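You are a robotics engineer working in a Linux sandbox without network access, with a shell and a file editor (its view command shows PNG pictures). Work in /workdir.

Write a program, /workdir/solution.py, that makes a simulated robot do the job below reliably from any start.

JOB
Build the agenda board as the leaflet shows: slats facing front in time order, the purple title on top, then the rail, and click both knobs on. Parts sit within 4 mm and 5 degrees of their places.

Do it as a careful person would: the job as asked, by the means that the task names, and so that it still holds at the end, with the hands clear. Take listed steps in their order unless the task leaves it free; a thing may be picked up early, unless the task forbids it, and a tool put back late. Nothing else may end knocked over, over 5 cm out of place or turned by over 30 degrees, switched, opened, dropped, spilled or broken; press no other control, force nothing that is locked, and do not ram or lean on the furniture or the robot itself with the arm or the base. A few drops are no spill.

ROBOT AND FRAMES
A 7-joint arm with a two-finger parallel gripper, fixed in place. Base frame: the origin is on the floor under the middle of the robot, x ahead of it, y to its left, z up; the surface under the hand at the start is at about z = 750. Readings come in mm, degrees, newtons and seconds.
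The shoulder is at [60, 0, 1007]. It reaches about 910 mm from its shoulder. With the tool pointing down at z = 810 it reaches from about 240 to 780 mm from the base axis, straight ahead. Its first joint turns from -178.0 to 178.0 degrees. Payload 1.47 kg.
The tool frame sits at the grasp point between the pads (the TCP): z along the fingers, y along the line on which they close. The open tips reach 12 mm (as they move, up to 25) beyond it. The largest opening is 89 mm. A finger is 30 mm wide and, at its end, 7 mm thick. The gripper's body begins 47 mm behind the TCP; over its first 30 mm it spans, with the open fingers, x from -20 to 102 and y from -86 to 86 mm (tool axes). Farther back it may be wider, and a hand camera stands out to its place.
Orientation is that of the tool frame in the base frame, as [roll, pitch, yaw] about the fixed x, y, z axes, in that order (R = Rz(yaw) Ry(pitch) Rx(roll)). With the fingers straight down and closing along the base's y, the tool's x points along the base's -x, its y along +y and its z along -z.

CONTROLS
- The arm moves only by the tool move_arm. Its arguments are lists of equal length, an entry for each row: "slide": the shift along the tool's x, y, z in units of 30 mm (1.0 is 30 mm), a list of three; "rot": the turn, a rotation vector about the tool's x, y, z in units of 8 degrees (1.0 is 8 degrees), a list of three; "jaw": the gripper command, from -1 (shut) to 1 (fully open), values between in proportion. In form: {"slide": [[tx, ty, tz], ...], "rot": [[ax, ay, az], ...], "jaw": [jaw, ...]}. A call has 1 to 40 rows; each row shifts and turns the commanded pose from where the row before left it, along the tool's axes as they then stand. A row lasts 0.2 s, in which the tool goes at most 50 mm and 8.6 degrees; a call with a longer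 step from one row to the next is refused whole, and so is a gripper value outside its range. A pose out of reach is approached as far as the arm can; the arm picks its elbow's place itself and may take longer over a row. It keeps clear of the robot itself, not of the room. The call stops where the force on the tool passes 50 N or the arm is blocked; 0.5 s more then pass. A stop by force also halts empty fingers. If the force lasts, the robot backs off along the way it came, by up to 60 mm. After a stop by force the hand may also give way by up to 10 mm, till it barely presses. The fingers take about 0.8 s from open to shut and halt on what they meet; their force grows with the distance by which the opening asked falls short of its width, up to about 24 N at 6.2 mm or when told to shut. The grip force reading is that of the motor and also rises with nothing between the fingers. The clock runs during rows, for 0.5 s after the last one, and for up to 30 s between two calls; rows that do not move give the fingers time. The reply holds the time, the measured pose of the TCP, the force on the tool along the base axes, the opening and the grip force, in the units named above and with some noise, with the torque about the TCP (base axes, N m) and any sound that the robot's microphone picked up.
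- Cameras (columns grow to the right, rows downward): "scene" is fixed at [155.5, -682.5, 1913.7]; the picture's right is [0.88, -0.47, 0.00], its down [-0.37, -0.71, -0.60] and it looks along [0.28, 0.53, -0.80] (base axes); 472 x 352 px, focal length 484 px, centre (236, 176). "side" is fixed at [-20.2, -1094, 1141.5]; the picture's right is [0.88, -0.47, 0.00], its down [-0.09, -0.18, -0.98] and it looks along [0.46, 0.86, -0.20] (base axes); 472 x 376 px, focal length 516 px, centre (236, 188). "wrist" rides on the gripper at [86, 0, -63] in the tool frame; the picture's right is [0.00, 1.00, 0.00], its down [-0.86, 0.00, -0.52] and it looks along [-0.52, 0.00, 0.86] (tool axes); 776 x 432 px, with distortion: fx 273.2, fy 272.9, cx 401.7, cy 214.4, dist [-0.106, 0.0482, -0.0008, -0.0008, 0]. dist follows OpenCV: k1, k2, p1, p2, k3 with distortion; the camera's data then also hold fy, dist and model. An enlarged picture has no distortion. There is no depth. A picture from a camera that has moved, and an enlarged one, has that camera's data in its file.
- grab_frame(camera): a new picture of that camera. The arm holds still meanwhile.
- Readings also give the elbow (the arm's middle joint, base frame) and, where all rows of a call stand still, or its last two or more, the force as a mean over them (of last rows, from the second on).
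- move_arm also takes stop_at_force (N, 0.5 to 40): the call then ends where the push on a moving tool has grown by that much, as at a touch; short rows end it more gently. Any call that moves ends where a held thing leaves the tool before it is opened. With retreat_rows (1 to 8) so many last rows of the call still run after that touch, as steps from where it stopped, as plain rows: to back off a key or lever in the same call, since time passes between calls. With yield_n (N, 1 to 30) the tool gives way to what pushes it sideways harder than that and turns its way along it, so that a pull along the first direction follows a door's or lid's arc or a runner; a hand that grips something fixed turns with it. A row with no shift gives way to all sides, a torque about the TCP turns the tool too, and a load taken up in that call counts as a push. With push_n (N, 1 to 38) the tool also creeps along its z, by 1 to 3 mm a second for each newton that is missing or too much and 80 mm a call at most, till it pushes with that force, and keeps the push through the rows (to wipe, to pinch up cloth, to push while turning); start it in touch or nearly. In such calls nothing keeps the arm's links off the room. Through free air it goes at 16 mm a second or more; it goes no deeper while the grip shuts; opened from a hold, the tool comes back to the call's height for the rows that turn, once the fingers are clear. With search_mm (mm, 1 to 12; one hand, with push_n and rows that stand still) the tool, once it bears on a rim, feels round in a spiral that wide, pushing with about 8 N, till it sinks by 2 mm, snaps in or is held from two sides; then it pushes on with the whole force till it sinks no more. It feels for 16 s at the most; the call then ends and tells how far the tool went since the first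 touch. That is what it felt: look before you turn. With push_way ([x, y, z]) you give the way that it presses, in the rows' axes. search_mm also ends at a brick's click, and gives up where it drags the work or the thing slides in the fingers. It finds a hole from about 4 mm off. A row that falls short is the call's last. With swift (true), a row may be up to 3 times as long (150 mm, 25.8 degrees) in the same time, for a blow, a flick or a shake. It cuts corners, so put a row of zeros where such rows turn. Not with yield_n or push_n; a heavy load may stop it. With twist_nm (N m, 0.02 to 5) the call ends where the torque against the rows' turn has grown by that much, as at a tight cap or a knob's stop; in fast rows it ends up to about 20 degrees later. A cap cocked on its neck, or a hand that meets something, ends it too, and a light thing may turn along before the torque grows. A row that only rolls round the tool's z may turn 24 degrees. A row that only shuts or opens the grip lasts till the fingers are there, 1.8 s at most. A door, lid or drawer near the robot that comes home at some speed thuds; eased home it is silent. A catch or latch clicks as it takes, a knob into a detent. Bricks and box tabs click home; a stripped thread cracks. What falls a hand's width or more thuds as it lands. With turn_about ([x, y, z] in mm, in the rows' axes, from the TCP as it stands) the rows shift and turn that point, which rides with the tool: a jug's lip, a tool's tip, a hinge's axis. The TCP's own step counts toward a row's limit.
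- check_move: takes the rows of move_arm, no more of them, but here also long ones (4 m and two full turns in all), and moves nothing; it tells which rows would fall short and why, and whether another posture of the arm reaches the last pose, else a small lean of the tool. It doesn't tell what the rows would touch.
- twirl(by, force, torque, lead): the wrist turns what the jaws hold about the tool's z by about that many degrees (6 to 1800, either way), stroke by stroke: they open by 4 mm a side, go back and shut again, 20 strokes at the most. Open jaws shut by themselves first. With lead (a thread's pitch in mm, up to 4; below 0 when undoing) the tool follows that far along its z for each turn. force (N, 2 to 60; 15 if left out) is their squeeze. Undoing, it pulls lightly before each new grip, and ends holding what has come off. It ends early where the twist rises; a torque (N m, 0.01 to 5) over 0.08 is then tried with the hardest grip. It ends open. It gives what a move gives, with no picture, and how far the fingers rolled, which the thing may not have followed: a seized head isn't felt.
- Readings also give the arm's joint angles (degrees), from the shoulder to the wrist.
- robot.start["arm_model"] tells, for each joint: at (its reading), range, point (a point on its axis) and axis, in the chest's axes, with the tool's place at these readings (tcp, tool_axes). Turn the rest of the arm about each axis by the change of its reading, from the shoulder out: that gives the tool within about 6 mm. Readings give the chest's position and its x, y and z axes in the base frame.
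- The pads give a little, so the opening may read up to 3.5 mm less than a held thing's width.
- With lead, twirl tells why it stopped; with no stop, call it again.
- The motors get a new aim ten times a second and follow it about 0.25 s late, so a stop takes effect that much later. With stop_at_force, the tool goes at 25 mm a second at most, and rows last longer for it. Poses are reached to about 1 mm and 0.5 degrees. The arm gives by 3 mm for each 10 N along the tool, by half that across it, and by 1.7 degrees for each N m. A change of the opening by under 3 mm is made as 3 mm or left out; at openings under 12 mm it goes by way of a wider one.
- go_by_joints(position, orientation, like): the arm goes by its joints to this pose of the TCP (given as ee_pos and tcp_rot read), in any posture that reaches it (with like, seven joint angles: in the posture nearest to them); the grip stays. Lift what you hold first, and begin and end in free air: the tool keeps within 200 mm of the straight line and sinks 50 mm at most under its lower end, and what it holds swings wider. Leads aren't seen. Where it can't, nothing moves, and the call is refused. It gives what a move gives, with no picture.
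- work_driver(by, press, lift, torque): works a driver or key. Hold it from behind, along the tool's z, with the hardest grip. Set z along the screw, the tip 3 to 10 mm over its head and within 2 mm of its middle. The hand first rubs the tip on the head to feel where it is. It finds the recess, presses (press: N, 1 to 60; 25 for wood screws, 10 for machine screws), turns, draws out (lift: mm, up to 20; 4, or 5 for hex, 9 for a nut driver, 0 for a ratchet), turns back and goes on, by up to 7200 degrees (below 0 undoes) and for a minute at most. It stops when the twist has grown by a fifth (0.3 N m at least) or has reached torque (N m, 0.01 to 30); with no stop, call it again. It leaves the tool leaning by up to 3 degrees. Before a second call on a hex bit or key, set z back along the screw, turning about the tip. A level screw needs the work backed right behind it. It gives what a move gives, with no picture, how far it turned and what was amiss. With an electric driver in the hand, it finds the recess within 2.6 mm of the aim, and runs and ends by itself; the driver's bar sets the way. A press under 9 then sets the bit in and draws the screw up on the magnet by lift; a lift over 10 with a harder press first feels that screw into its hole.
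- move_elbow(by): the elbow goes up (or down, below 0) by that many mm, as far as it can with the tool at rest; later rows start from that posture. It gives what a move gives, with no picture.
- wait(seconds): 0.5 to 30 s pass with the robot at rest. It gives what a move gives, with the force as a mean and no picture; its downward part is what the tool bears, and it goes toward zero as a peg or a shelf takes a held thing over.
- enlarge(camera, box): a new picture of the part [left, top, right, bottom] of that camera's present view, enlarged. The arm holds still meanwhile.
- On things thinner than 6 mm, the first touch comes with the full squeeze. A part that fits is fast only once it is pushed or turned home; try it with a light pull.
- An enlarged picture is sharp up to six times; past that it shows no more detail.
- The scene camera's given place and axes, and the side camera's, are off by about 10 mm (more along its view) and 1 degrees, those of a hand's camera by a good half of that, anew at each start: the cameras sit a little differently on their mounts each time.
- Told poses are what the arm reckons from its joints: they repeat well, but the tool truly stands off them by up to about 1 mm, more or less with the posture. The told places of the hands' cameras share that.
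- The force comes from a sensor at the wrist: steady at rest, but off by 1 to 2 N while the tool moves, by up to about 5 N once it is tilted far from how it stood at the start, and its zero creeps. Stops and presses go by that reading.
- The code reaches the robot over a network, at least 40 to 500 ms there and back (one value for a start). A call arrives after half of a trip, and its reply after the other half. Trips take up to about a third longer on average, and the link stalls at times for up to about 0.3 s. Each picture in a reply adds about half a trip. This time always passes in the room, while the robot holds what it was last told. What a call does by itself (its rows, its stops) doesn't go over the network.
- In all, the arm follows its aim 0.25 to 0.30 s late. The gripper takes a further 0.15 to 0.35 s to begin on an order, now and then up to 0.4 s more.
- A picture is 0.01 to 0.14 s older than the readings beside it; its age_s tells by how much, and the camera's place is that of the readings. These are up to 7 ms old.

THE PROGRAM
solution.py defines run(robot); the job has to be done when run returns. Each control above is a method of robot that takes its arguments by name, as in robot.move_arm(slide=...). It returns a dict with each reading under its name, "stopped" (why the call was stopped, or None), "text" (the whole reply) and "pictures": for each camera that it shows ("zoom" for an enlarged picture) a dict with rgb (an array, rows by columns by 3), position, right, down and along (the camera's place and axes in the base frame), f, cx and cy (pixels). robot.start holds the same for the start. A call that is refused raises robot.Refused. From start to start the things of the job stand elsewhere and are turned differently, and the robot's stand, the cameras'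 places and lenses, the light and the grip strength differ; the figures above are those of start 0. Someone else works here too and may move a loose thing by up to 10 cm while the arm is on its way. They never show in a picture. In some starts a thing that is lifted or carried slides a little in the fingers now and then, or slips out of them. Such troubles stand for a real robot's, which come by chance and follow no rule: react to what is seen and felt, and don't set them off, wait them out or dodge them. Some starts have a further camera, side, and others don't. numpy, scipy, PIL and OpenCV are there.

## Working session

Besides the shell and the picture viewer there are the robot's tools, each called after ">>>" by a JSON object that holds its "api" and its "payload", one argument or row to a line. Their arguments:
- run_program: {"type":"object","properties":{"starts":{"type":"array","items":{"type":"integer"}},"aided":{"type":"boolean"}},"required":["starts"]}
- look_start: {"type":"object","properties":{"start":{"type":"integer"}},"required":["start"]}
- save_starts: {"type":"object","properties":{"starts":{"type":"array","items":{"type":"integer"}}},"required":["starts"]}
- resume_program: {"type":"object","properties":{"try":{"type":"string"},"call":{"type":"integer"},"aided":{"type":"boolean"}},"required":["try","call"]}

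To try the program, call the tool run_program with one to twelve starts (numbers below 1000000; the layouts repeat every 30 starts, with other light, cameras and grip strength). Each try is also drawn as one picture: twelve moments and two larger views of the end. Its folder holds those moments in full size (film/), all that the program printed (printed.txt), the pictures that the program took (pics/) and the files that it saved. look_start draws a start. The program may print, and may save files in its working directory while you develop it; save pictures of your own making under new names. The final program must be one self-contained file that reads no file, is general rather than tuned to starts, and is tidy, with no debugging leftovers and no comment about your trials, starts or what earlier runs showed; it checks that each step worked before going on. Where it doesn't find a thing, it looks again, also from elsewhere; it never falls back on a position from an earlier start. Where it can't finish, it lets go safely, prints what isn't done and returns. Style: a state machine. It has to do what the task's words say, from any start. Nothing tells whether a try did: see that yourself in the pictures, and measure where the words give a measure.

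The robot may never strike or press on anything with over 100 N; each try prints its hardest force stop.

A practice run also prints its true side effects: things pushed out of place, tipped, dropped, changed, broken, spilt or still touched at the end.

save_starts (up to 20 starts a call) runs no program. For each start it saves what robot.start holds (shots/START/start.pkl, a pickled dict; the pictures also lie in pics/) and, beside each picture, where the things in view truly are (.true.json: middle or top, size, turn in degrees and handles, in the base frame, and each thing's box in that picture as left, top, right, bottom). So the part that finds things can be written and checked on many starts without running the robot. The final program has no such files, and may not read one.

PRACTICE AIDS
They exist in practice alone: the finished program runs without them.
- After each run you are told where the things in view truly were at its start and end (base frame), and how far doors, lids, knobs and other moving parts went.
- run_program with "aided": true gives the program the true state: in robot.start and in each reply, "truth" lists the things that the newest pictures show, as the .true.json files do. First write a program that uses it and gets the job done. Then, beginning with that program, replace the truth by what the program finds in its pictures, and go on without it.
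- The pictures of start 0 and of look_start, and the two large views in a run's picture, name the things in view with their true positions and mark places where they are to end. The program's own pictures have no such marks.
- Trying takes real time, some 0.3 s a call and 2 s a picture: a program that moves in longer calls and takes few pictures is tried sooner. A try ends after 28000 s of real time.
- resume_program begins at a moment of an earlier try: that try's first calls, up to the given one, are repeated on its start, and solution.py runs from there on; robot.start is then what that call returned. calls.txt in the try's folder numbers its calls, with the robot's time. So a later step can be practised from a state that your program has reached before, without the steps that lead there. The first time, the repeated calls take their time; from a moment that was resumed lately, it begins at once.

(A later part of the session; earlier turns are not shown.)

View /workdir/tmp/m1.png

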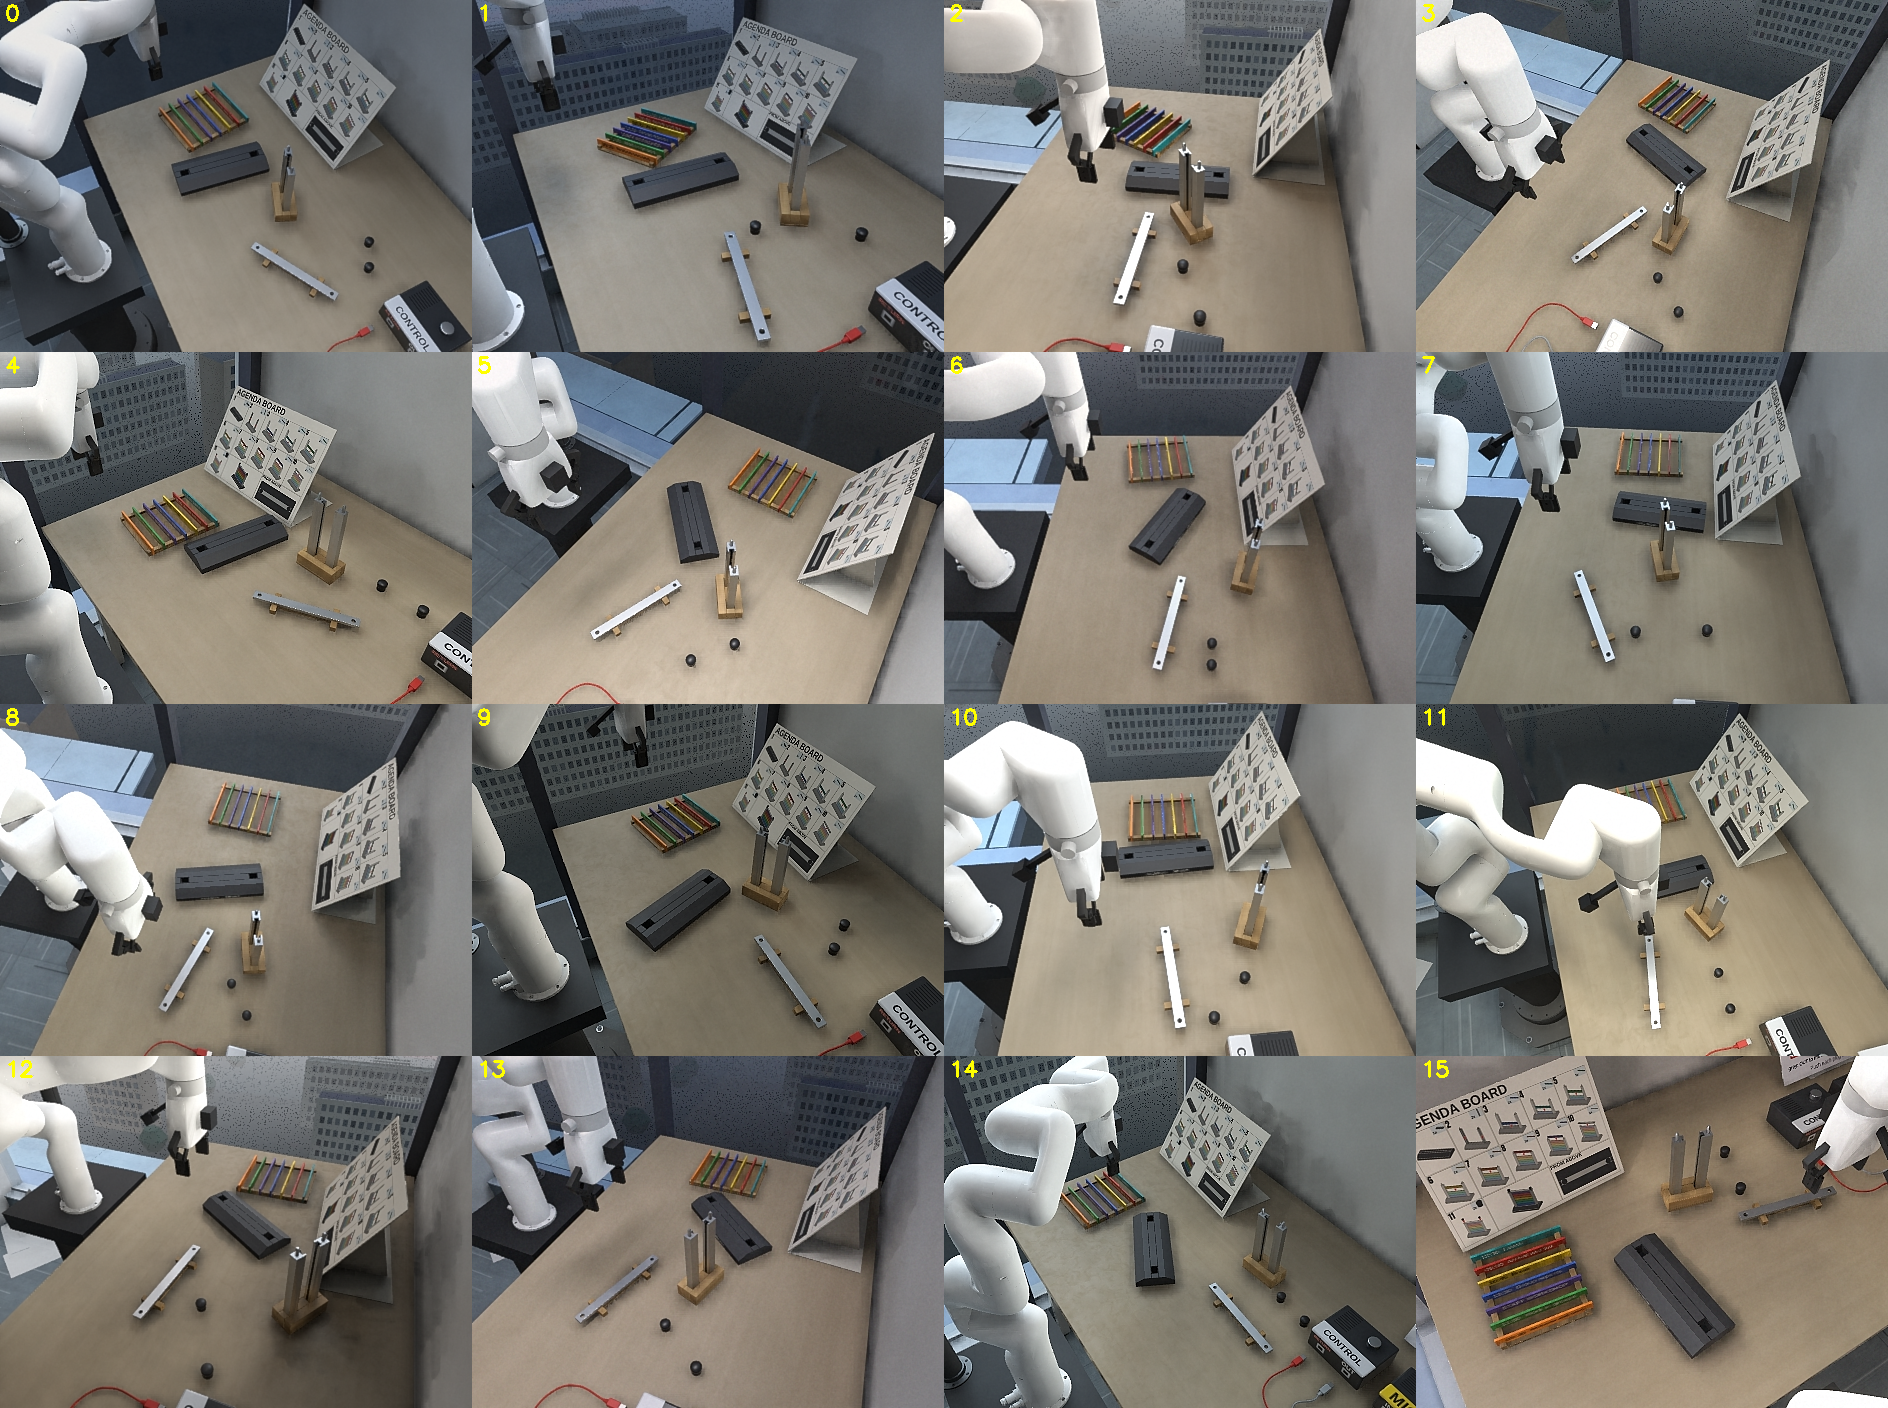

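View /workdir/tmp/m3.png

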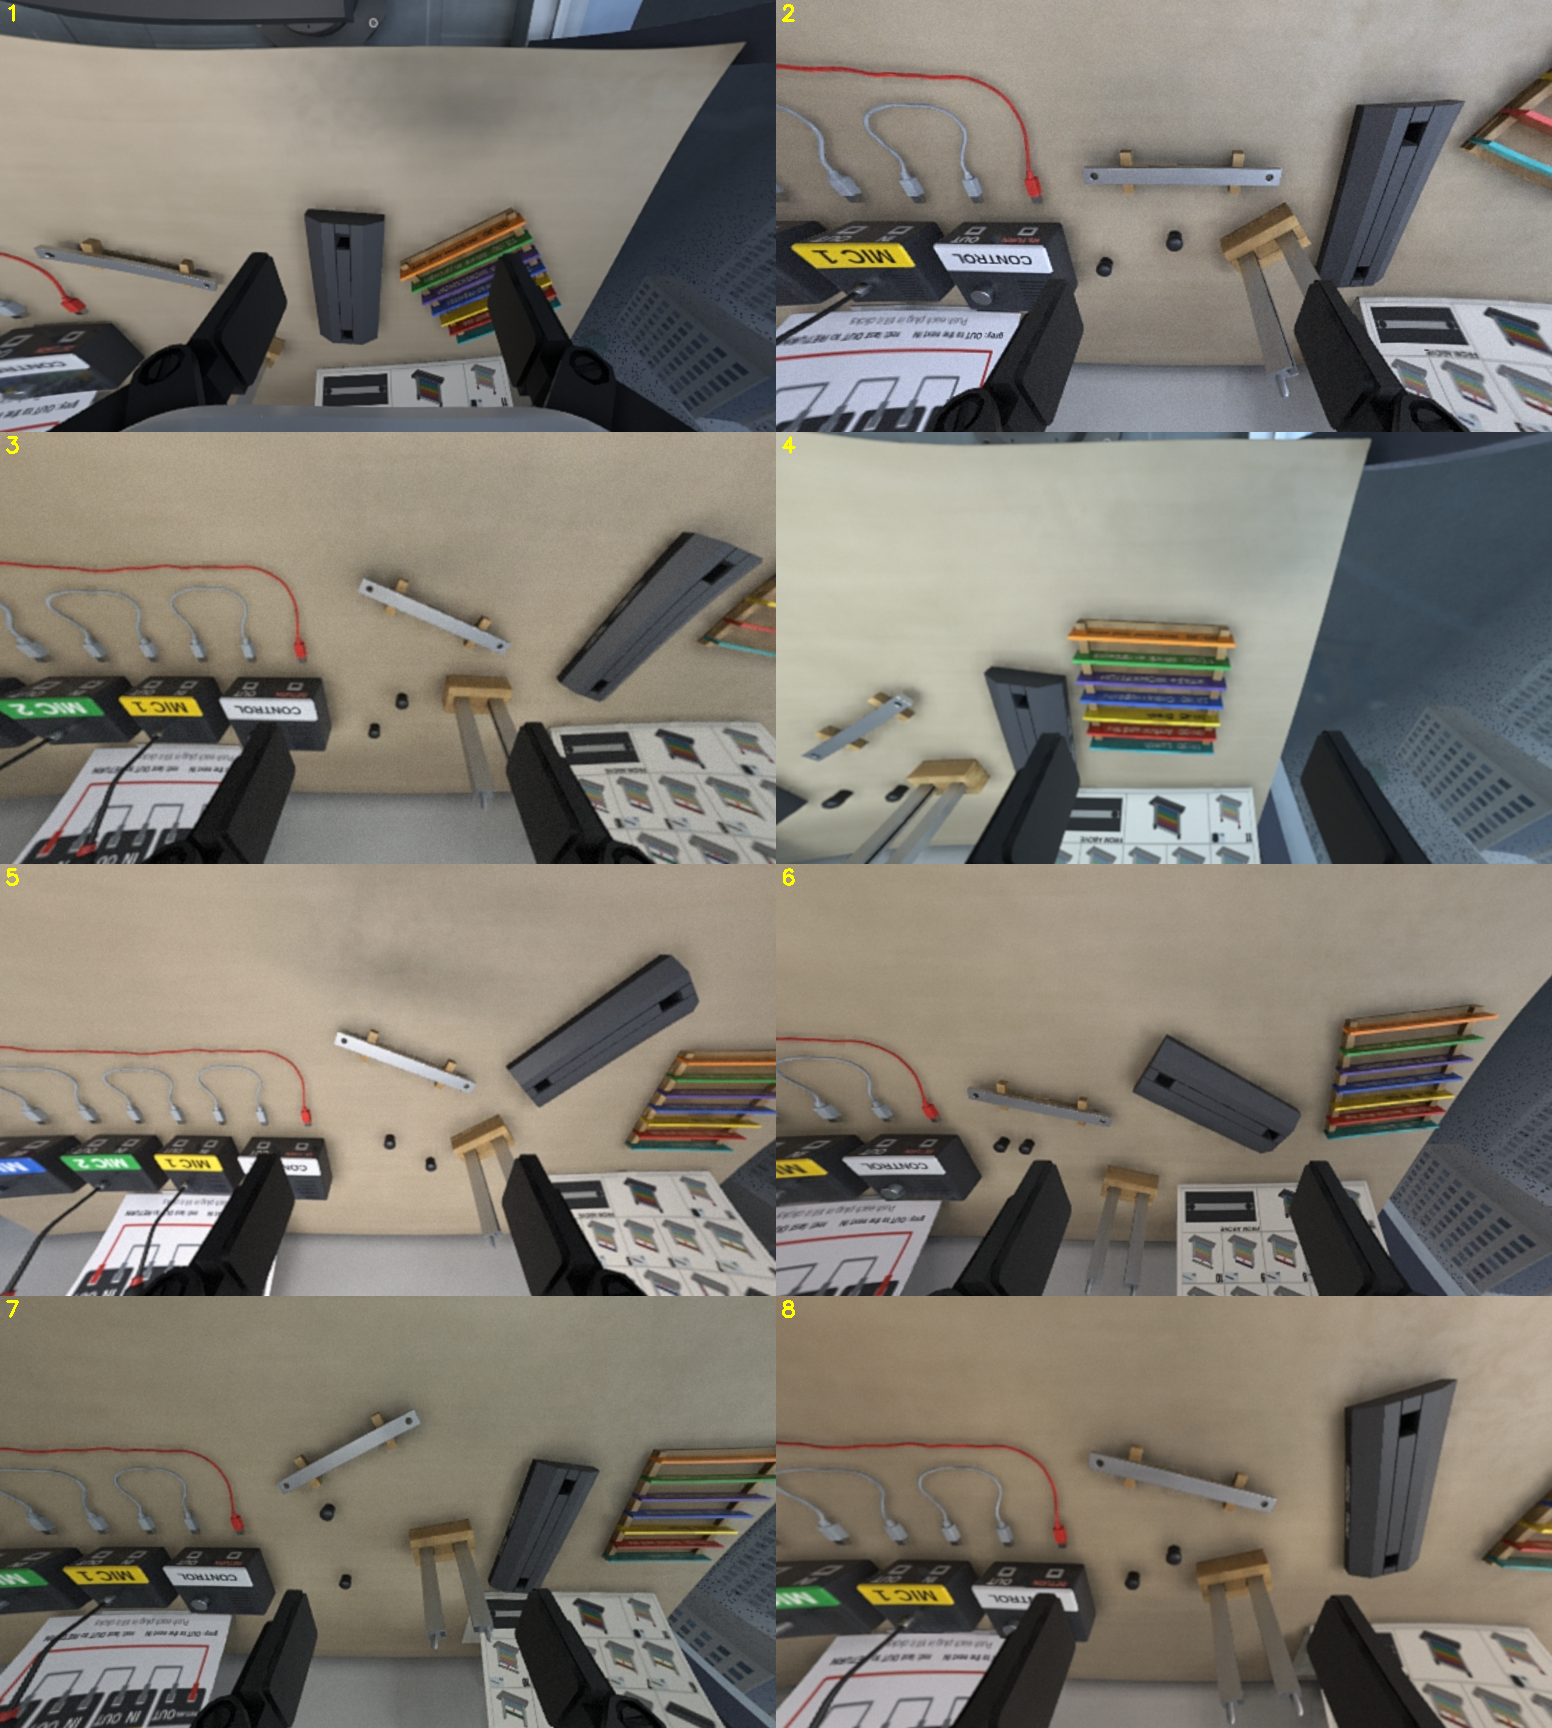

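```bash
cd /workdir; cat > dev/cams.py <<'E'
import pickle,numpy as np
from scipy.spatial.transform import Rotation as Rot
np.set_printoptions(precision=3,suppress=True,linewidth=200)
for s in range(40):
    d=pickle.load(open(f'shots/{s}/start.pkl','rb'))
    R=Rot.from_euler('xyz',d['tcp_rot'],degrees=True).as_matrix(); p=np.array(d['ee_pos'])
    w=d['pictures']['wrist']
    print(s,R.T@(w['position']-p),R.T@w['along'],R.T@w['right'],w['f'],w['cx'],w['cy'],w['dist'][:2],w['rgb'].shape[:2],d['pictures']['scene']['f'],d['pictures']['side']['position'], d['width'])
E
python3 dev/cams.py
cat > solution.py <<'E'
import numpy as np, cv2, pickle
from scipy.spatial.transform import Rotation as Rot

def pose_of(r):
    return np.array(r['ee_pos'],float), Rot.from_euler('xyz',r['tcp_rot'],degrees=True).as_matrix()

def down(yaw, tilt=0):
    return Rot.from_euler('z',yaw,degrees=True).as_matrix()@np.diag([-1.,1,-1])@Rot.from_euler('y',tilt,degrees=True).as_matrix()

class Arm:
    def __init__(s,robot):
        s.r=robot; s.p,s.R=pose_of(robot.start); s.jaw=1.0
    def go(s,p,R=None,step=45,**kw):
        p=np.array(p,float); R=s.R if R is None else R
        rv=Rot.from_matrix(s.R.T@R).as_rotvec(degrees=True)
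        n=max(1,int(np.ceil(max(np.linalg.norm(p-s.p)/step,np.linalg.norm(rv)/8))))
        sl=[];ro=[];Rc=s.R.copy()
        for i in range(n):
            sl.append(list(Rc.T@(p-s.p)/n/30)); ro.append(list(rv/n/8)); Rc=Rc@Rot.from_rotvec(rv/n,degrees=True).as_matrix()
        r=s.r.move_arm(slide=sl,rot=ro,jaw=[s.jaw]*n,**kw)
        s.p,s.R=p,R
        print('go',p,r['ee_pos'],r['tcp_rot'],r['stopped'],list(r['pictures']))
        return r

def run(robot):
    a=Arm(robot)
    r=a.go([480,150,1100],down(0,-35))
    print(r['text'])
    print({k:v for k,v in r.items() if k not in('pictures','text')})
    r=robot.grab_frame(camera='wrist')
    print(r['text'])
    r=a.go([640,180,1050],down(0,-25))
    r=robot.grab_frame(camera='wrist')
    r=robot.enlarge(camera='wrist',box=[200,0,600,300])
    print(r['text'])
    print({k:v for k,v in r['pictures']['zoom'].items() if k!='rgb'}, r['pictures']['zoom']['rgb'].shape)
    r=robot.enlarge(camera='scene',box=[255,0,405,170])
    print({k:v for k,v in r['pictures']['zoom'].items() if k!='rgb'}, r['pictures']['zoom']['rgb'].shape)
    r=robot.enlarge(camera='side',box=[235,120,375,245])
    print({k:v for k,v in r['pictures']['zoom'].items() if k!='rgb'}, r['pictures']['zoom']['rgb'].shape)
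E
```

```text
0 [ 86.6  -0.2 -63.3] [-0.518 -0.     0.856] [0.    1.    0.001] 273.2 401.7 214.4 [-0.106  0.048] (432, 776) 483.6 [  -20.2 -1094.   1141.5] 88.8
1 [ 88.8   0.5 -61.5] [-0.515 -0.002  0.857] [0.001 1.    0.003] 273.2 401.7 214.4 [-0.106  0.048] (432, 776) 406.8 [  142.2 -1344.7  1511. ] 88.7
2 [ 86.401  -0.46  -63.299] [-0.516  0.001  0.857] [ 0.001  1.    -0.001] 273.2 401.7 214.4 [-0.106  0.048] (432, 776) 387.0 [ -71.8 -441.1 1218.9] 88.9
3 [ 85.912  -0.411 -63.05 ] [-0.518  0.     0.856] [ 0.001  1.    -0.   ] 273.2 401.7 214.4 [-0.106  0.048] (432, 776) 325.0 [ 305.4 -706.9 1112.4] 88.7
4 [ 86.2   -0.05 -63.1 ] [-0.517 -0.001  0.856] [-0.002  1.    -0.001] 273.2 401.7 214.4 [-0.106  0.048] (432, 776) 416.8 [-265.  -928.9 1227.3] 88.8
5 [ 86.09   0.3  -63.25] [-0.519  0.002  0.855] [ 0.001  1.    -0.002] 273.2 401.7 214.4 [-0.106  0.048] (432, 776) 377.6 [ 112.4 -684.1 1235.1] 89.0
6 [ 85.801  -0.25  -63.4  ] [-0.516 -0.001  0.856] [0.    1.    0.001] 273.2 401.7 214.4 [-0.106  0.048] (432, 776) 340.4 [ -87.5 -510.8 1174.8] 88.8
7 [ 86.3   -0.21 -63.2 ] [-0.517 -0.001  0.856] [-0.001  1.    -0.   ] 273.2 401.7 214.4 [-0.106  0.048] (432, 776) 344.9 [-247.3 -737.5 1370. ] 88.8
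8 [ 85.7  -0.2 -63.1] [-0.517  0.001  0.856] [ 0.001  1.    -0.   ] 273.2 401.7 214.4 [-0.106  0.048] (432, 776) 329.1 [  70.6 -599.8 1094.8] 88.8
9 [ 86.6   0.4 -63.3] [-0.517 -0.001  0.856] [0.001 1.    0.002] 273.2 401.7 214.4 [-0.106  0.048] (432, 776) 387.7 [ -320.  -1354.4  1403. ] 88.9
10 [ 86.201   0.75  -63.4  ] [-0.515 -0.001  0.857] [0.    1.    0.001] 273.2 401.7 214.4 [-0.106  0.048] (432, 776) 363.1 [-194.  -858.8 1347.3] 88.8
11 [ 86.7     0.151 -63.3  ] [-0.518  0.001  0.856] [-0.001  1.    -0.002] 273.2 401.7 214.4 [-0.106  0.048] (432, 776) 329.8 [ 292.5 -830.  1145.8] 88.8
12 [ 85.8  -0.1 -63.3] [-0.516 -0.     0.857] [-0.001  1.    -0.   ] 273.2 401.7 214.4 [-0.106  0.048] (432, 776) 364.6 [ 252.1 -817.3 1068.4] 88.8
13 [ 85.479   0.089 -63.399] [-0.517 -0.001  0.856] [0.001 1.    0.002] 273.2 401.7 214.4 [-0.106  0.048] (432, 776) 353.6 [ -441.8 -1108.3  1500.4] 88.8
14 [ 85.5  -0.1 -63.3] [-0.517  0.002  0.856] [ 0.     1.    -0.002] 273.2 401.7 214.4 [-0.106  0.048] (432, 776) 483.6 [ 124.1 -617.4 1208.8] 88.8
15 [ 86.1   -0.14 -63.3 ] [-0.516  0.     0.857] [0.001 1.    0.   ] 273.2 401.7 214.4 [-0.106  0.048] (432, 776) 483.6 [ 347.5 -908.5 1066.5] 88.8
16 [ 86.2   0.6 -63.6] [-0.516  0.     0.856] [0. 1. 0.] 273.2 401.7 214.4 [-0.106  0.048] (432, 776) 483.6 [ -543.4 -1140.   1556.4] 88.8
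17 [ 86.601  -0.349 -63.1  ] [-0.516 -0.001  0.856] [0.    1.    0.001] 273.2 401.7 214.4 [-0.106  0.048] (432, 776) 396.9 [ -135.5 -1273.9  1420.9] 88.9
18 [ 86.232   0.26  -63.149] [-0.519 -0.001  0.855] [-0.001  1.     0.   ] 273.2 401.7 214.4 [-0.106  0.048] (432, 776) 374.3 [ -76.6 -502.1 1079.8] 88.8
19 [ 85.901  -0.2   -63.2  ] [-0.517 -0.     0.856] [0.001 1.    0.   ] 273.2 401.7 214.4 [-0.106  0.048] (432, 776) 423.4 [ 450.3 -870.8 1203.4] 88.8
20 [ 86.899   0.303 -63.3  ] [-0.517 -0.001  0.856] [-0.001  1.     0.001] 273.2 401.7 214.4 [-0.106  0.048] (432, 776) 437.5 [ -199.  -1368.9  1332.7] 88.9
21 [ 86.   -0.4 -63.3] [-0.52  -0.001  0.854] [-0.002  1.     0.   ] 273.2 401.7 214.4 [-0.106  0.048] (432, 776) 442.5 [ -165.  -1300.4  1565.6] 88.8
22 [ 86.2    -0.511 -63.499] [-0.518 -0.001  0.855] [-0.001  1.     0.001] 273.2 401.7 214.4 [-0.106  0.048] (432, 776) 434.2 [ -466.1 -1116.3  1325.8] 88.7
23 [ 85.8   0.1 -63.2] [-0.519 -0.001  0.855] [-0.002  1.     0.   ] 273.2 401.7 214.4 [-0.106  0.048] (432, 776) 438.7 [ -81.9 -518.8 1231.1] 88.8
24 [ 85.901  -0.25  -63.6  ] [-0.518  0.     0.856] [-0.     1.    -0.001] 273.2 401.7 214.4 [-0.106  0.048] (432, 776) 376.1 [-191.4 -993.4 1290.6] 88.7
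25 [ 86.2   0.3 -63.3] [-0.516 -0.002  0.857] [-0.002  1.     0.001] 273.2 401.7 214.4 [-0.106  0.048] (432, 776) 455.9 [-261.3 -752.5 1232.7] 88.9
26 [ 85.7    0.35 -63.2 ] [-0.517  0.001  0.856] [ 0.     1.    -0.002] 273.2 401.7 214.4 [-0.106  0.048] (432, 776) 358.8 [-145.9 -943.3 1154. ] 88.8
27 [ 86.5   0.4 -63.4] [-0.517 -0.     0.856] [-0.001  1.    -0.   ] 273.2 401.7 214.4 [-0.106  0.048] (432, 776) 443.0 [ 152.  -964.3 1426.8] 88.8
28 [ 85.801  -0.35  -63.2  ] [-0.517 -0.001  0.856] [-0.001  1.    -0.   ] 273.2 401.7 214.4 [-0.106  0.048] (432, 776) 435.5 [ -591.7 -1106.1  1467.2] 88.8
29 [ 85.68    0.139 -63.2  ] [-0.518 -0.001  0.855] [-0.001  1.    -0.   ] 273.2 401.7 214.4 [-0.106  0.048] (432, 776) 412.6 [  -93.3 -1025.   1223.1] 88.8
30 [ 86.2   0.3 -63.4] [-0.517 -0.     0.856] [-0.001  1.    -0.   ] 273.2 401.7 214.4 [-0.106  0.048] (432, 776) 436.2 [   77.  -1563.9  1205.7] 88.7
31 [ 85.689  -0.3   -63.55 ] [-0.517 -0.002  0.856] [0.    1.    0.002] 273.2 401.7 214.4 [-0.106  0.048] (432, 776) 425.9 [  173.4 -1437.9  1215. ] 88.7
32 [ 85.9  -0.4 -63.4] [-0.519  0.001  0.855] [ 0.001  1.    -0.   ] 273.2 401.7 214.4 [-0.106  0.048] (432, 776) 453.5 [ 159.2 -634.1 1132.8] 88.9
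33 [ 85.8   0.4 -63.5] [-0.517  0.     0.856] [0.001 1.    0.001] 273.2 401.7 214.4 [-0.106  0.048] (432, 776) 331.4 [ -83.5 -530.  1075.5] 88.8
34 [ 85.799   0.45  -63.7  ] [-0.518 -0.002  0.855] [-0.002  1.     0.001] 273.2 401.7 214.4 [-0.106  0.048] (432, 776) 448.8 [ -305.9 -1305.5  1499.5] 88.8
35 [ 86.6  -0.1 -63.3] [-0.518  0.001  0.856] [ 0.     1.    -0.001] 273.2 401.7 214.4 [-0.106  0.048] (432, 776) 363.5 [ 126.4 -730.3 1096.9] 88.8
36 [ 86.3     0.261 -63.2  ] [-0.519 -0.     0.855] [-0.001  1.    -0.   ] 273.2 401.7 214.4 [-0.106  0.048] (432, 776) 466.6 [-211.6 -803.2 1377.3] 88.8
37 [ 86.39    0.869 -63.256] [-0.518 -0.     0.855] [-0.  1. -0.] 273.2 401.7 214.4 [-0.106  0.048] (432, 776) 347.7 [ 153.8 -626.7 1233.8] 88.8
38 [ 87.991   0.    -62.454] [-0.518 -0.     0.856] [0. 1. 0.] 273.2 401.7 214.4 [-0.106  0.048] (432, 776) 373.3 [-176.7 -830.1 1229.5] 88.8
39 [ 86.399   0.651 -63.4  ] [-0.518  0.     0.856] [0.001 1.    0.   ] 273.2 401.7 214.4 [-0.106  0.048] (432, 776) 432.9 [-307.6 -889.  1315.9] 88.9
```

>>> {"api": "run_program", "payload": {
  "starts": [0],
  "aided": true
}}

```text
start 0: the program ran to its end; ended at 7 s after 7 calls; force stops 0; side effects: none; picture: runs/004_start0/film.png
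truly, at the start (base frame, mm): agenda plinth middle [499.0, 106.0, 768.0], turned 172.0 degrees; grooved post middle [617.0, -56.0, 864.0], turned -113.0 degrees; grooved post middle [593.0, -112.0, 864.0], turned 67.0 degrees; blue slat middle [540.0, 317.0, 768.0], turned -81.0 degrees; teal slat middle [641.0, 332.0, 768.0], turned -81.0 degrees; green slat middle [473.0, 307.0, 768.0], turned -81.0 degrees; yellow slat middle [574.0, 322.0, 768.0], turned -81.0 degrees; orange slat middle [439.0, 302.0, 768.0], turned -81.0 degrees; red slat middle [607.0, 327.0, 768.0], turned -81.0 degrees; purple slat middle [506.0, 312.0, 768.0], turned -81.0 degrees; top rail middle [523.0, -277.0, 768.0], turned -62.0 degrees; black knob middle [746.0, -294.0, 763.0], turned 177.0 degrees; black knob middle [702.0, -355.0, 763.0], turned -126.0 degrees; slat rack middle [540.0, 317.0, 757.0], turned -81.0 degrees
truly, at the end (base frame, mm): agenda plinth middle [499.0, 106.0, 768.0], turned 172.0 degrees; grooved post middle [617.0, -56.0, 864.0], turned -113.0 degrees; grooved post middle [593.0, -112.0, 864.0], turned 67.0 degrees; blue slat middle [540.0, 317.0, 768.0], turned -81.0 degrees; teal slat middle [641.0, 332.0, 768.0], turned -81.0 degrees; green slat middle [473.0, 307.0, 768.0], turned -81.0 degrees; yellow slat middle [574.0, 322.0, 768.0], turned -81.0 degrees; orange slat middle [439.0, 302.0, 768.0], turned -81.0 degrees; red slat middle [607.0, 327.0, 768.0], turned -81.0 degrees; purple slat middle [506.0, 312.0, 768.0], turned -81.0 degrees; top rail middle [523.0, -277.0, 768.0], turned -62.0 degrees; black knob middle [746.0, -294.0, 763.0], turned 177.0 degrees; black knob middle [702.0, -355.0, 763.0], turned -126.0 degrees; agenda board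 leaflet middle [883.0, 170.0, 883.0], turned -86.0 degrees; slat rack middle [540.0, 317.0, 757.0], turned -81.0 degrees; post block middle [605.0, -84.0, 768.0], turned -113.0 degrees
e': [200.0, 5.0, 24.0], 'yaw': -81.0, 'tilt': 0, 'foot_top_z': [756.0, 780.0]}, {'name': 'teal slat', 'centre': [641.0, 332.0, 768.0], 'size': [200.0, 5.0, 24.0], 'yaw': -81.0, 'tilt': 0, 'foot_top_z': [756.0, 780.0]}, {'name': 'green slat', 'centre': [473.0, 307.0, 768.0], 'size': [200.0, 5.0, 24.0], 'yaw': -81.0, 'tilt': 0, 'foot_top_z': [756.0, 780.0]}, {'name': 'yellow slat', 'centre': [574.0, 322.0, 768.0], 'size': [200.0, 5.0, 24.0], 'yaw': -81.0, 'tilt': 0, 'foot_top_z': [756.0, 780.0]}, {'name': 'orange slat', 'centre': [439.0, 302.0, 768.0], 'size': [200.0, 5.0, 24.0], 'yaw': -81.0, 'tilt': 0, 'foot_top_z': [756.0, 780.0]}, {'name': 'red slat', 'centre': [607.0, 327.0, 768.0], 'size': [200.0, 5.0, 24.0], 'yaw': -81.0, 'tilt': 0, 'foot_top_z': [756.0, 780.0]}, {'name': 'purple slat', 'centre': [506.0, 312.0, 768.0], 'size': [200.0, 5.0, 24.0], 'yaw': -81.0, 'tilt': 0, 'foot_top_z': [756.0, 780.0]}, {'name': 'top rail', 'centre': [523.0, -277.0, 768.0], 'size': [248.0, 22.0, 8.0], 'yaw': -62.0, 'tilt': 0, 'foot_top_z': [764.0, 772.0]}, {'name': 'black knob', 'centre': [746.0, -294.0, 763.0], 'size': [25.0, 25.0, 26.0], 'yaw': 177.0, 'tilt': 0, 'foot_top_z': [750.0, 776.0]}, {'name': 'black knob', 'centre': [702.0, -355.0, 763.0], 'size': [25.0, 25.0, 26.0], 'yaw': -126.0, 'tilt': 0, 'foot_top_z': [750.0, 776.0]}, {'name': 'slat rack', 'centre': [540.0, 317.0, 757.0], 'size': [188.0, 228.0, 15.0], 'yaw': -81.0, 'tilt': 0, 'foot_top_z': [750.0, 765.0]}, {'name': 'post block', 'centre': [605.0, -84.0, 768.0], 'size': [110.0, 60.0, 36.0], 'yaw': -113.0, 'tilt': 0, 'foot_top_z': [750.0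, 786.0]}]}
taken
go [ 640.  180. 1050.] [639.4, 180.5, 1051.4] [179.9, 25.1, 179.9] None []
1.37 times; it has an f, cx and cy of its own
{'position': array([ 534.5,  179.9, 1072.1]), 'right': array([1.9e-03, 1.0e+00, 8.0e-04]), 'down': array([ 0.5562, -0.0017,  0.831 ]), 'along': array([ 0.831 , -0.0012, -0.5562]), 'f': 374.9, 'cx': 389.5, 'cy': 311.7, 'age_s': 0.017} (436, 776, 3)
{'position': array([ 155.5, -682.5, 1913.7]), 'right': array([ 0.8845, -0.4665,  0.    ]), 'down': array([-0.374 , -0.7091, -0.5978]), 'along': array([ 0.2789,  0.5288, -0.8016]), 'f': 1001.2, 'cx': 41.4, 'cy': 364.4, 'age_s': 0.037} (352, 472, 3)
{'position': array([  -20.2, -1094. ,  1141.5]), 'right': array([ 0.8826, -0.4701,  0.    ]), 'down': array([-0.0943, -0.177 , -0.9797]), 'along': array([ 0.4605,  0.8647, -0.2005]), 'f': 1553.7, 'cx': 28.4, 'cy': 204.5, 'age_s': 0.086} (376, 472, 3)
```

```bash
cd /workdir; ls -R runs/004_start0; cut -c1-600 runs/004_start0/printed.txt; cat runs/004_start0/calls.txt
```

```text
runs/004_start0:
calls.txt
film
film.png
pics
printed.txt
solution.py

runs/004_start0/film:
00_0s.png
01_0s.png
02_0s.png
03_5s.png
04_5s.png
05_5s.png
06_5s.png
07_5s.png
08_5s.png
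09_7s.png
10_7s.png
11_7s.png

runs/004_start0/pics:
000_scene.json
000_scene.png
000_side.json
000_side.png
000_wrist.json
000_wrist.png
002_wrist.json
002_wrist.png
004_wrist.json
004_wrist.png
006_zoom.json
006_zoom.png
007_zoom.json
007_zoom.png
008_zoom.json
008_zoom.png
go [ 480.  150. 1100.] [479.8, 149.8, 1100.7] [179.7, 35.0, 180.0] None []
time: 1.8
ee_pos: [479.8, 149.8, 1100.7]
tcp_rot: [179.7, 35.0, 180.0]
contact_force: [-0.1, 0.1, -0.1]
moment: [-0.01, -0.01, -0.02]
width: 88.8
grip_force: 0.1
joint angles: [32.6, -29.9, -6.5, 135.4, -25.4, 44.6, -140.6]
elbow: [-22.2, -59.2, 1287.0]
joints allow a turn about the tool's z of: [230.0, -50.0]
chest position: [-0.1, -0.0, 1007.1]
chest axes: [[1.0, 0.0, -0.0001], [0.0, 1.0, 0.0], [0.0001, 0.0, 1.0]]
{'stopped': None, 'time': 1.8, 'ee_pos': [479.8, 149.8, 1100.7], 'tcp_rot': [179.7, 35.0, 180.0], 'contact_force': [-0.1, 0.1, -0.1], 'moment': [-0.01, -0.01, -0.02], 'width': 88.8, 'grip_force': 0.1, 'joint angles': [32.6, -29.9, -6.5, 135.4, -25.4, 44.6, -140.6], 'elbow': [-22.2, -59.2, 1287.0], "joints allow a turn about the tool's z of": [230.0, -50.0], 'chest position': [-0.1, -0.0, 1007.1], 'chest axes': [[1.0, 0.0, -0.0001], [0.0, 1.0, 0.0], [0.0001, 0.0, 1.0]], 'truth': [{'name': 'agenda plinth', 'centre': [499.0, 106.0, 768.0], 'size': [270.0, 110.0, 36.0], 'yaw': 172.0, 'tilt': 0, 'f
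taken
go [ 640.  180. 1050.] [639.4, 180.5, 1051.4] [179.9, 25.1, 179.9] None []
1.37 times; it has an f, cx and cy of its own
{'position': array([ 534.5,  179.9, 1072.1]), 'right': array([1.9e-03, 1.0e+00, 8.0e-04]), 'down': array([ 0.5562, -0.0017,  0.831 ]), 'along': array([ 0.831 , -0.0012, -0.5562]), 'f': 374.9, 'cx': 389.5, 'cy': 311.7, 'age_s': 0.017} (436, 776, 3)
{'position': array([ 155.5, -682.5, 1913.7]), 'right': array([ 0.8845, -0.4665,  0.    ]), 'down': array([-0.374 , -0.7091, -0.5978]), 'along': array([ 0.2789,  0.5288, -0.8016]), 'f': 1001.2, 'cx': 41.4, 'cy': 364.4, 'age_s': 0.037} (352, 472, 3)
{'position': array([  -20.2, -1094. ,  1141.5]), 'right': array([ 0.8826, -0.4701,  0.    ]), 'down': array([-0.0943, -0.177 , -0.9797]), 'along': array([ 0.4605,  0.8647, -0.2005]), 'f': 1553.7, 'cx': 28.4, 'cy': 204.5, 'age_s': 0.086} (376, 472, 3)
1 1.8 s move_arm
2 2.1 s grab_frame
3 4.8 s move_arm
4 5.1 s grab_frame
5 5.6 s enlarge
6 6.3 s enlarge
7 6.8 s enlarge
```

View /workdir/runs/004_start0/film.png

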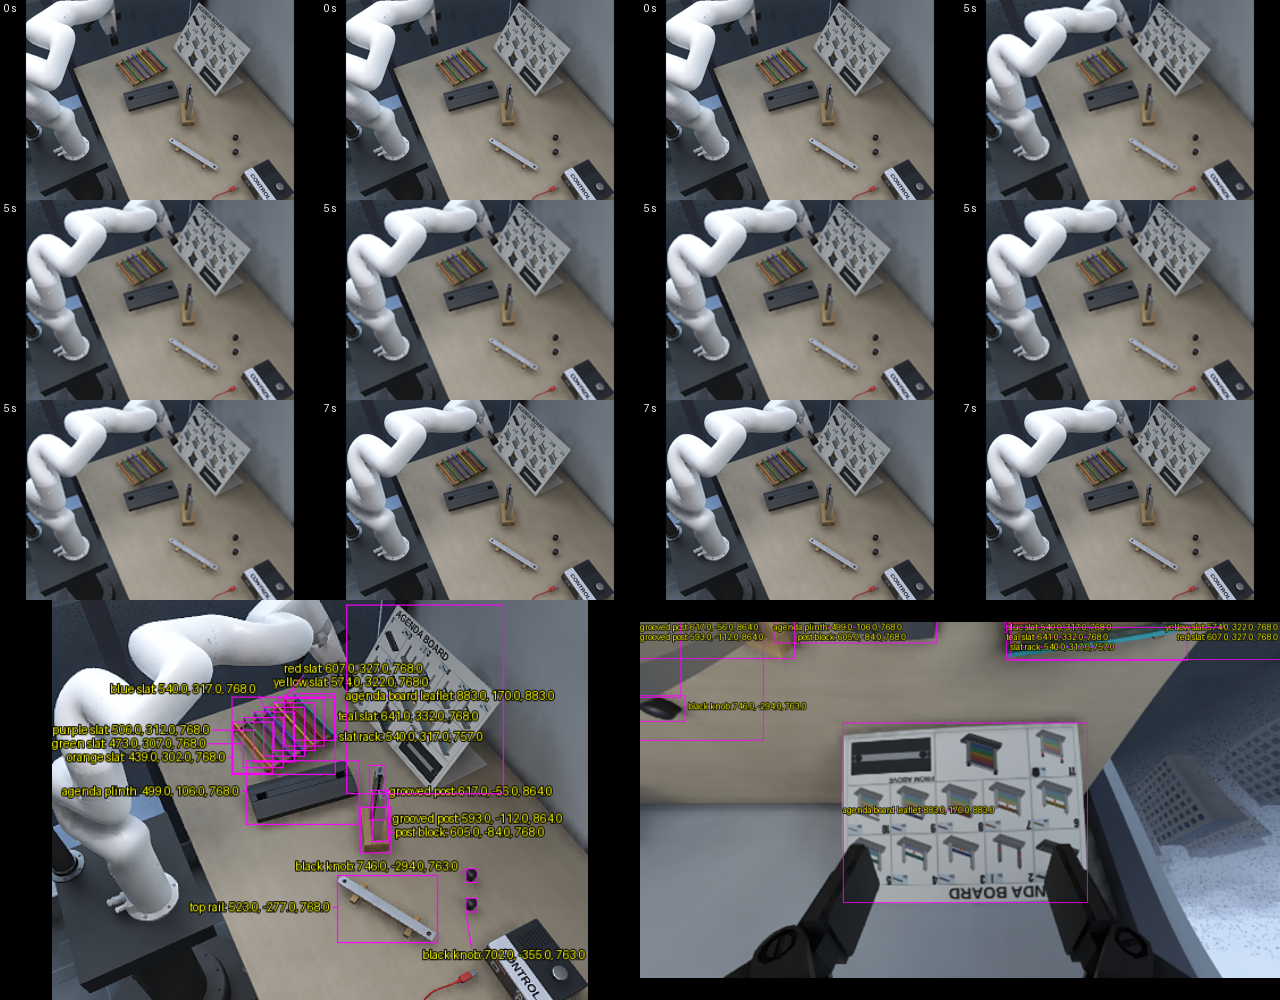

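```bash
cd /workdir; cat > dev/base.py <<'E'
import numpy as np, cv2, pickle
from scipy.spatial.transform import Rotation as Rot

def pose_of(r):
    return np.array(r['ee_pos'],float), Rot.from_euler('xyz',r['tcp_rot'],degrees=True).as_matrix()

def down(yaw, tilt=0):
    return Rot.from_euler('z',yaw,degrees=True).as_matrix()@np.diag([-1.,1,-1])@Rot.from_euler('y',tilt,degrees=True).as_matrix()

def project(pic,P):
    P=np.atleast_2d(P)-pic['position']
    x=P@pic['right']/(P@pic['along']); y=P@pic['down']/(P@pic['along'])
    if 'dist' in pic:
        k1,k2,p1,p2,_=pic['dist']; r2=x*x+y*y; g=1+k1*r2+k2*r2*r2
        x,y=x*g+2*p1*x*y+p2*(r2+2*x*x), y*g+p1*(r2+2*y*y)+2*p2*x*y
    return np.c_[x*pic['f']+pic['cx'],y*pic.get('fy',pic['f'])+pic['cy']]

class Arm:
    def __init__(s,robot):
        s.r=robot; s.p,s.R=pose_of(robot.start); s.jaw=1.0
    def go(s,p,R=None,step=45,**kw):
        p=np.array(p,float); R=s.R if R is None else R
        rv=Rot.from_matrix(s.R.T@R).as_rotvec(degrees=True)
        n=max(1,int(np.ceil(max(np.linalg.norm(p-s.p)/step,np.linalg.norm(rv)/8))))
        sl=[];ro=[];Rc=s.R.copy()
        for i in range(n):
            sl.append(list(Rc.T@(p-s.p)/n/30)); ro.append(list(rv/n/8)); Rc=Rc@Rot.from_rotvec(rv/n,degrees=True).as_matrix()
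        r=s.r.move_arm(slide=sl,rot=ro,jaw=[s.jaw]*n,**kw)
        s.p,s.R=p,R
        print('go',np.round(p,1),r['ee_pos'],r['tcp_rot'],r['stopped'],r['contact_force'],r['joint angles'])
        return r
    def zoom(s,name,P,w):
        pic=s.r.grab_frame(camera='wrist')['pictures']['wrist']
        u,v=project(pic,P)[0]
        h=w*432/776
        z=s.r.enlarge(camera='wrist',box=[int(u-w/2),int(v-h/2),int(u+w/2),int(v+h/2)])['pictures']['zoom']
        cv2.imwrite(name+'.png',z['rgb'][:,:,::-1]); pickle.dump(z,open(name+'.pkl','wb'))
        print(name,z['f'])
E
cat dev/base.py > solution.py; cat >> solution.py <<'E'
def run(robot):
    a=Arm(robot)
    a.go([480,150,1100],down(0,-35))
    a.go([660,180,1080],down(0,-20))
    r=robot.grab_frame(camera='wrist')
    pic=r['pictures']['wrist']
    u,v=project(pic,[883,170,883])[0]
    print(u,v)
    rows=[]
    for j in range(3):
        row=[]
        for i in range(3):
            l=int(u-180+i*120); t=int(v-120+j*76)
            row.append(robot.enlarge(camera='wrist',box=[l,t,l+136,t+76])['pictures']['zoom']['rgb'][:432,:776])
        rows.append(np.hstack(row))
    cv2.imwrite('leaflet.png',np.vstack(rows)[::-1,::-1,::-1])
    a.go([420,300,1000],down(9,0))
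    a.go([420,300,900],down(9,-10))
    a.zoom('slats',[540,317,768],260)
    a.go([420,106,900],down(0,0))
    a.zoom('plinth1',[400,120,786],150)
    a.go([420,106,1050],down(0,0))
    a.go([560,-84,1060],down(-23,-10))
    a.zoom('post1',[617,-56,965],130)
    a.zoom('post2',[605,-84,790],130)
    a.go([520,-277,1060],down(28,0))
    a.go([520,-277,880],down(28,0))
    a.zoom('rail1',[523,-277,768],380)
    a.zoom('rail2',[475,-185,768],130)
    a.go([680,-355,880],down(0,0))
    a.zoom('knob',[702,-355,763],130)
E
```

```text
(no output)
```

>>> {"api": "run_program", "payload": {
  "starts": [0]
}}

```text
start 0: the program ran to its end; ended at 39 s after 34 calls; force stops 0; side effects: none; picture: runs/005_start0/film.png
truly, at the start (base frame, mm): agenda plinth middle [499.0, 106.0, 768.0], turned 172.0 degrees; grooved post middle [617.0, -56.0, 864.0], turned -113.0 degrees; grooved post middle [593.0, -112.0, 864.0], turned 67.0 degrees; blue slat middle [540.0, 317.0, 768.0], turned -81.0 degrees; teal slat middle [641.0, 332.0, 768.0], turned -81.0 degrees; green slat middle [473.0, 307.0, 768.0], turned -81.0 degrees; yellow slat middle [574.0, 322.0, 768.0], turned -81.0 degrees; orange slat middle [439.0, 302.0, 768.0], turned -81.0 degrees; red slat middle [607.0, 327.0, 768.0], turned -81.0 degrees; purple slat middle [506.0, 312.0, 768.0], turned -81.0 degrees; top rail middle [523.0, -277.0, 768.0], turned -62.0 degrees; black knob middle [746.0, -294.0, 763.0], turned 177.0 degrees; black knob middle [702.0, -355.0, 763.0], turned -126.0 degrees; slat rack middle [540.0, 317.0, 757.0], turned -81.0 degrees
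truly, at the end (base frame, mm): agenda plinth middle [499.0, 106.0, 768.0], turned 172.0 degrees; grooved post middle [617.0, -56.0, 864.0], turned -113.0 degrees; grooved post middle [593.0, -112.0, 864.0], turned 67.0 degrees; blue slat middle [540.0, 317.0, 768.0], turned -81.0 degrees; teal slat middle [641.0, 332.0, 768.0], turned -81.0 degrees; green slat middle [473.0, 307.0, 768.0], turned -81.0 degrees; yellow slat middle [574.0, 322.0, 768.0], turned -81.0 degrees; orange slat middle [439.0, 302.0, 768.0], turned -81.0 degrees; red slat middle [607.0, 327.0, 768.0], turned -81.0 degrees; purple slat middle [506.0, 312.0, 768.0], turned -81.0 degrees; top rail middle [523.0, -277.0, 768.0], turned -62.0 degrees; black knob middle [746.0, -294.0, 763.0], turned 177.0 degrees; black knob middle [702.0, -355.0, 763.0], turned -126.0 degrees; red plug middle [598.0, -485.0, 756.0], turned -90.0 degrees; rail rest middle [523.0, -277.0, 757.0], turned -62.0 degrees; control unit middle [720.0, -538.0, 789.0], turned -90.0 degrees
go [ 480.  150. 1100.] [480.0, 149.6, 1100.6] [-180.0, 34.7, -179.9] None [-0.2, 0.0, 0.0] [32.6, -29.7, -6.4, 135.1, -25.4, 45.1, -140.6]
go [ 660.  180. 1080.] [660.3, 180.0, 1081.1] [180.0, 20.0, 180.0] None [0.0, -0.2, 0.1] [31.2, 14.8, -14.7, 86.6, -2.6, 60.0, -161.5]
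395.17487165974427 232.5435856915717
go [ 420.  300. 1000.] [419.6, 299.0, 1001.0] [180.0, -0.1, -171.0] None [-0.4, -0.2, 0.3] [42.0, -1.5, -2.3, 113.0, 0.0, 68.6, -149.2]
go [420. 300. 900.] [420.9, 299.9, 899.9] [180.0, 10.2, -171.2] None [-0.2, -0.2, 0.5] [42.0, -0.6, -0.5, 132.0, -8.4, 40.4, -141.2]
slats 784.1
go [420. 106. 900.] [420.5, 106.1, 899.9] [179.9, -0.1, 179.8] None [-0.2, -0.4, 0.4] [34.2, -13.4, -17.4, 142.2, -5.0, 50.8, -159.4]
plinth1 1383.4
go [ 420.  106. 1050.] [420.5, 106.1, 1050.4] [-179.9, -0.1, 179.8] None [0.1, -0.3, 0.0] [34.1, -20.8, -14.8, 123.2, -5.4, 77.2, -158.3]
go [ 560.  -84. 1060.] [560.0, -83.6, 1060.8] [179.8, 10.0, 157.2] None [-0.4, 0.0, 0.1] [22.3, -3.0, -30.1, 107.1, -4.3, 65.8, -163.6]
post1 1586.9
post2 1583.3
go [ 520. -277. 1060.] [530.8, -225.6, 1060.3] [-179.4, 2.6, -165.6] None [0.0, -0.4, 0.0] [106.6, -83.0, -50.0, 87.8, -83.8, 127.4, -175.5]
go [ 520. -277.  880.] [539.2, -227.0, 880.2] [-179.3, 2.5, -165.7] None [0.1, 0.2, -0.1] [95.4, -98.1, -67.2, 106.6, -92.6, 111.7, -174.7]
rail1 527.6
rail2 1513.6
go [ 680. -355.  880.] [676.1, -338.9, 886.9] [179.4, 2.5, 166.3] None [-0.1, 0.7, 0.3] [126.3, -86.3, -69.6, 46.5, -101.3, 104.6, -174.5]
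knob 1614.3
```

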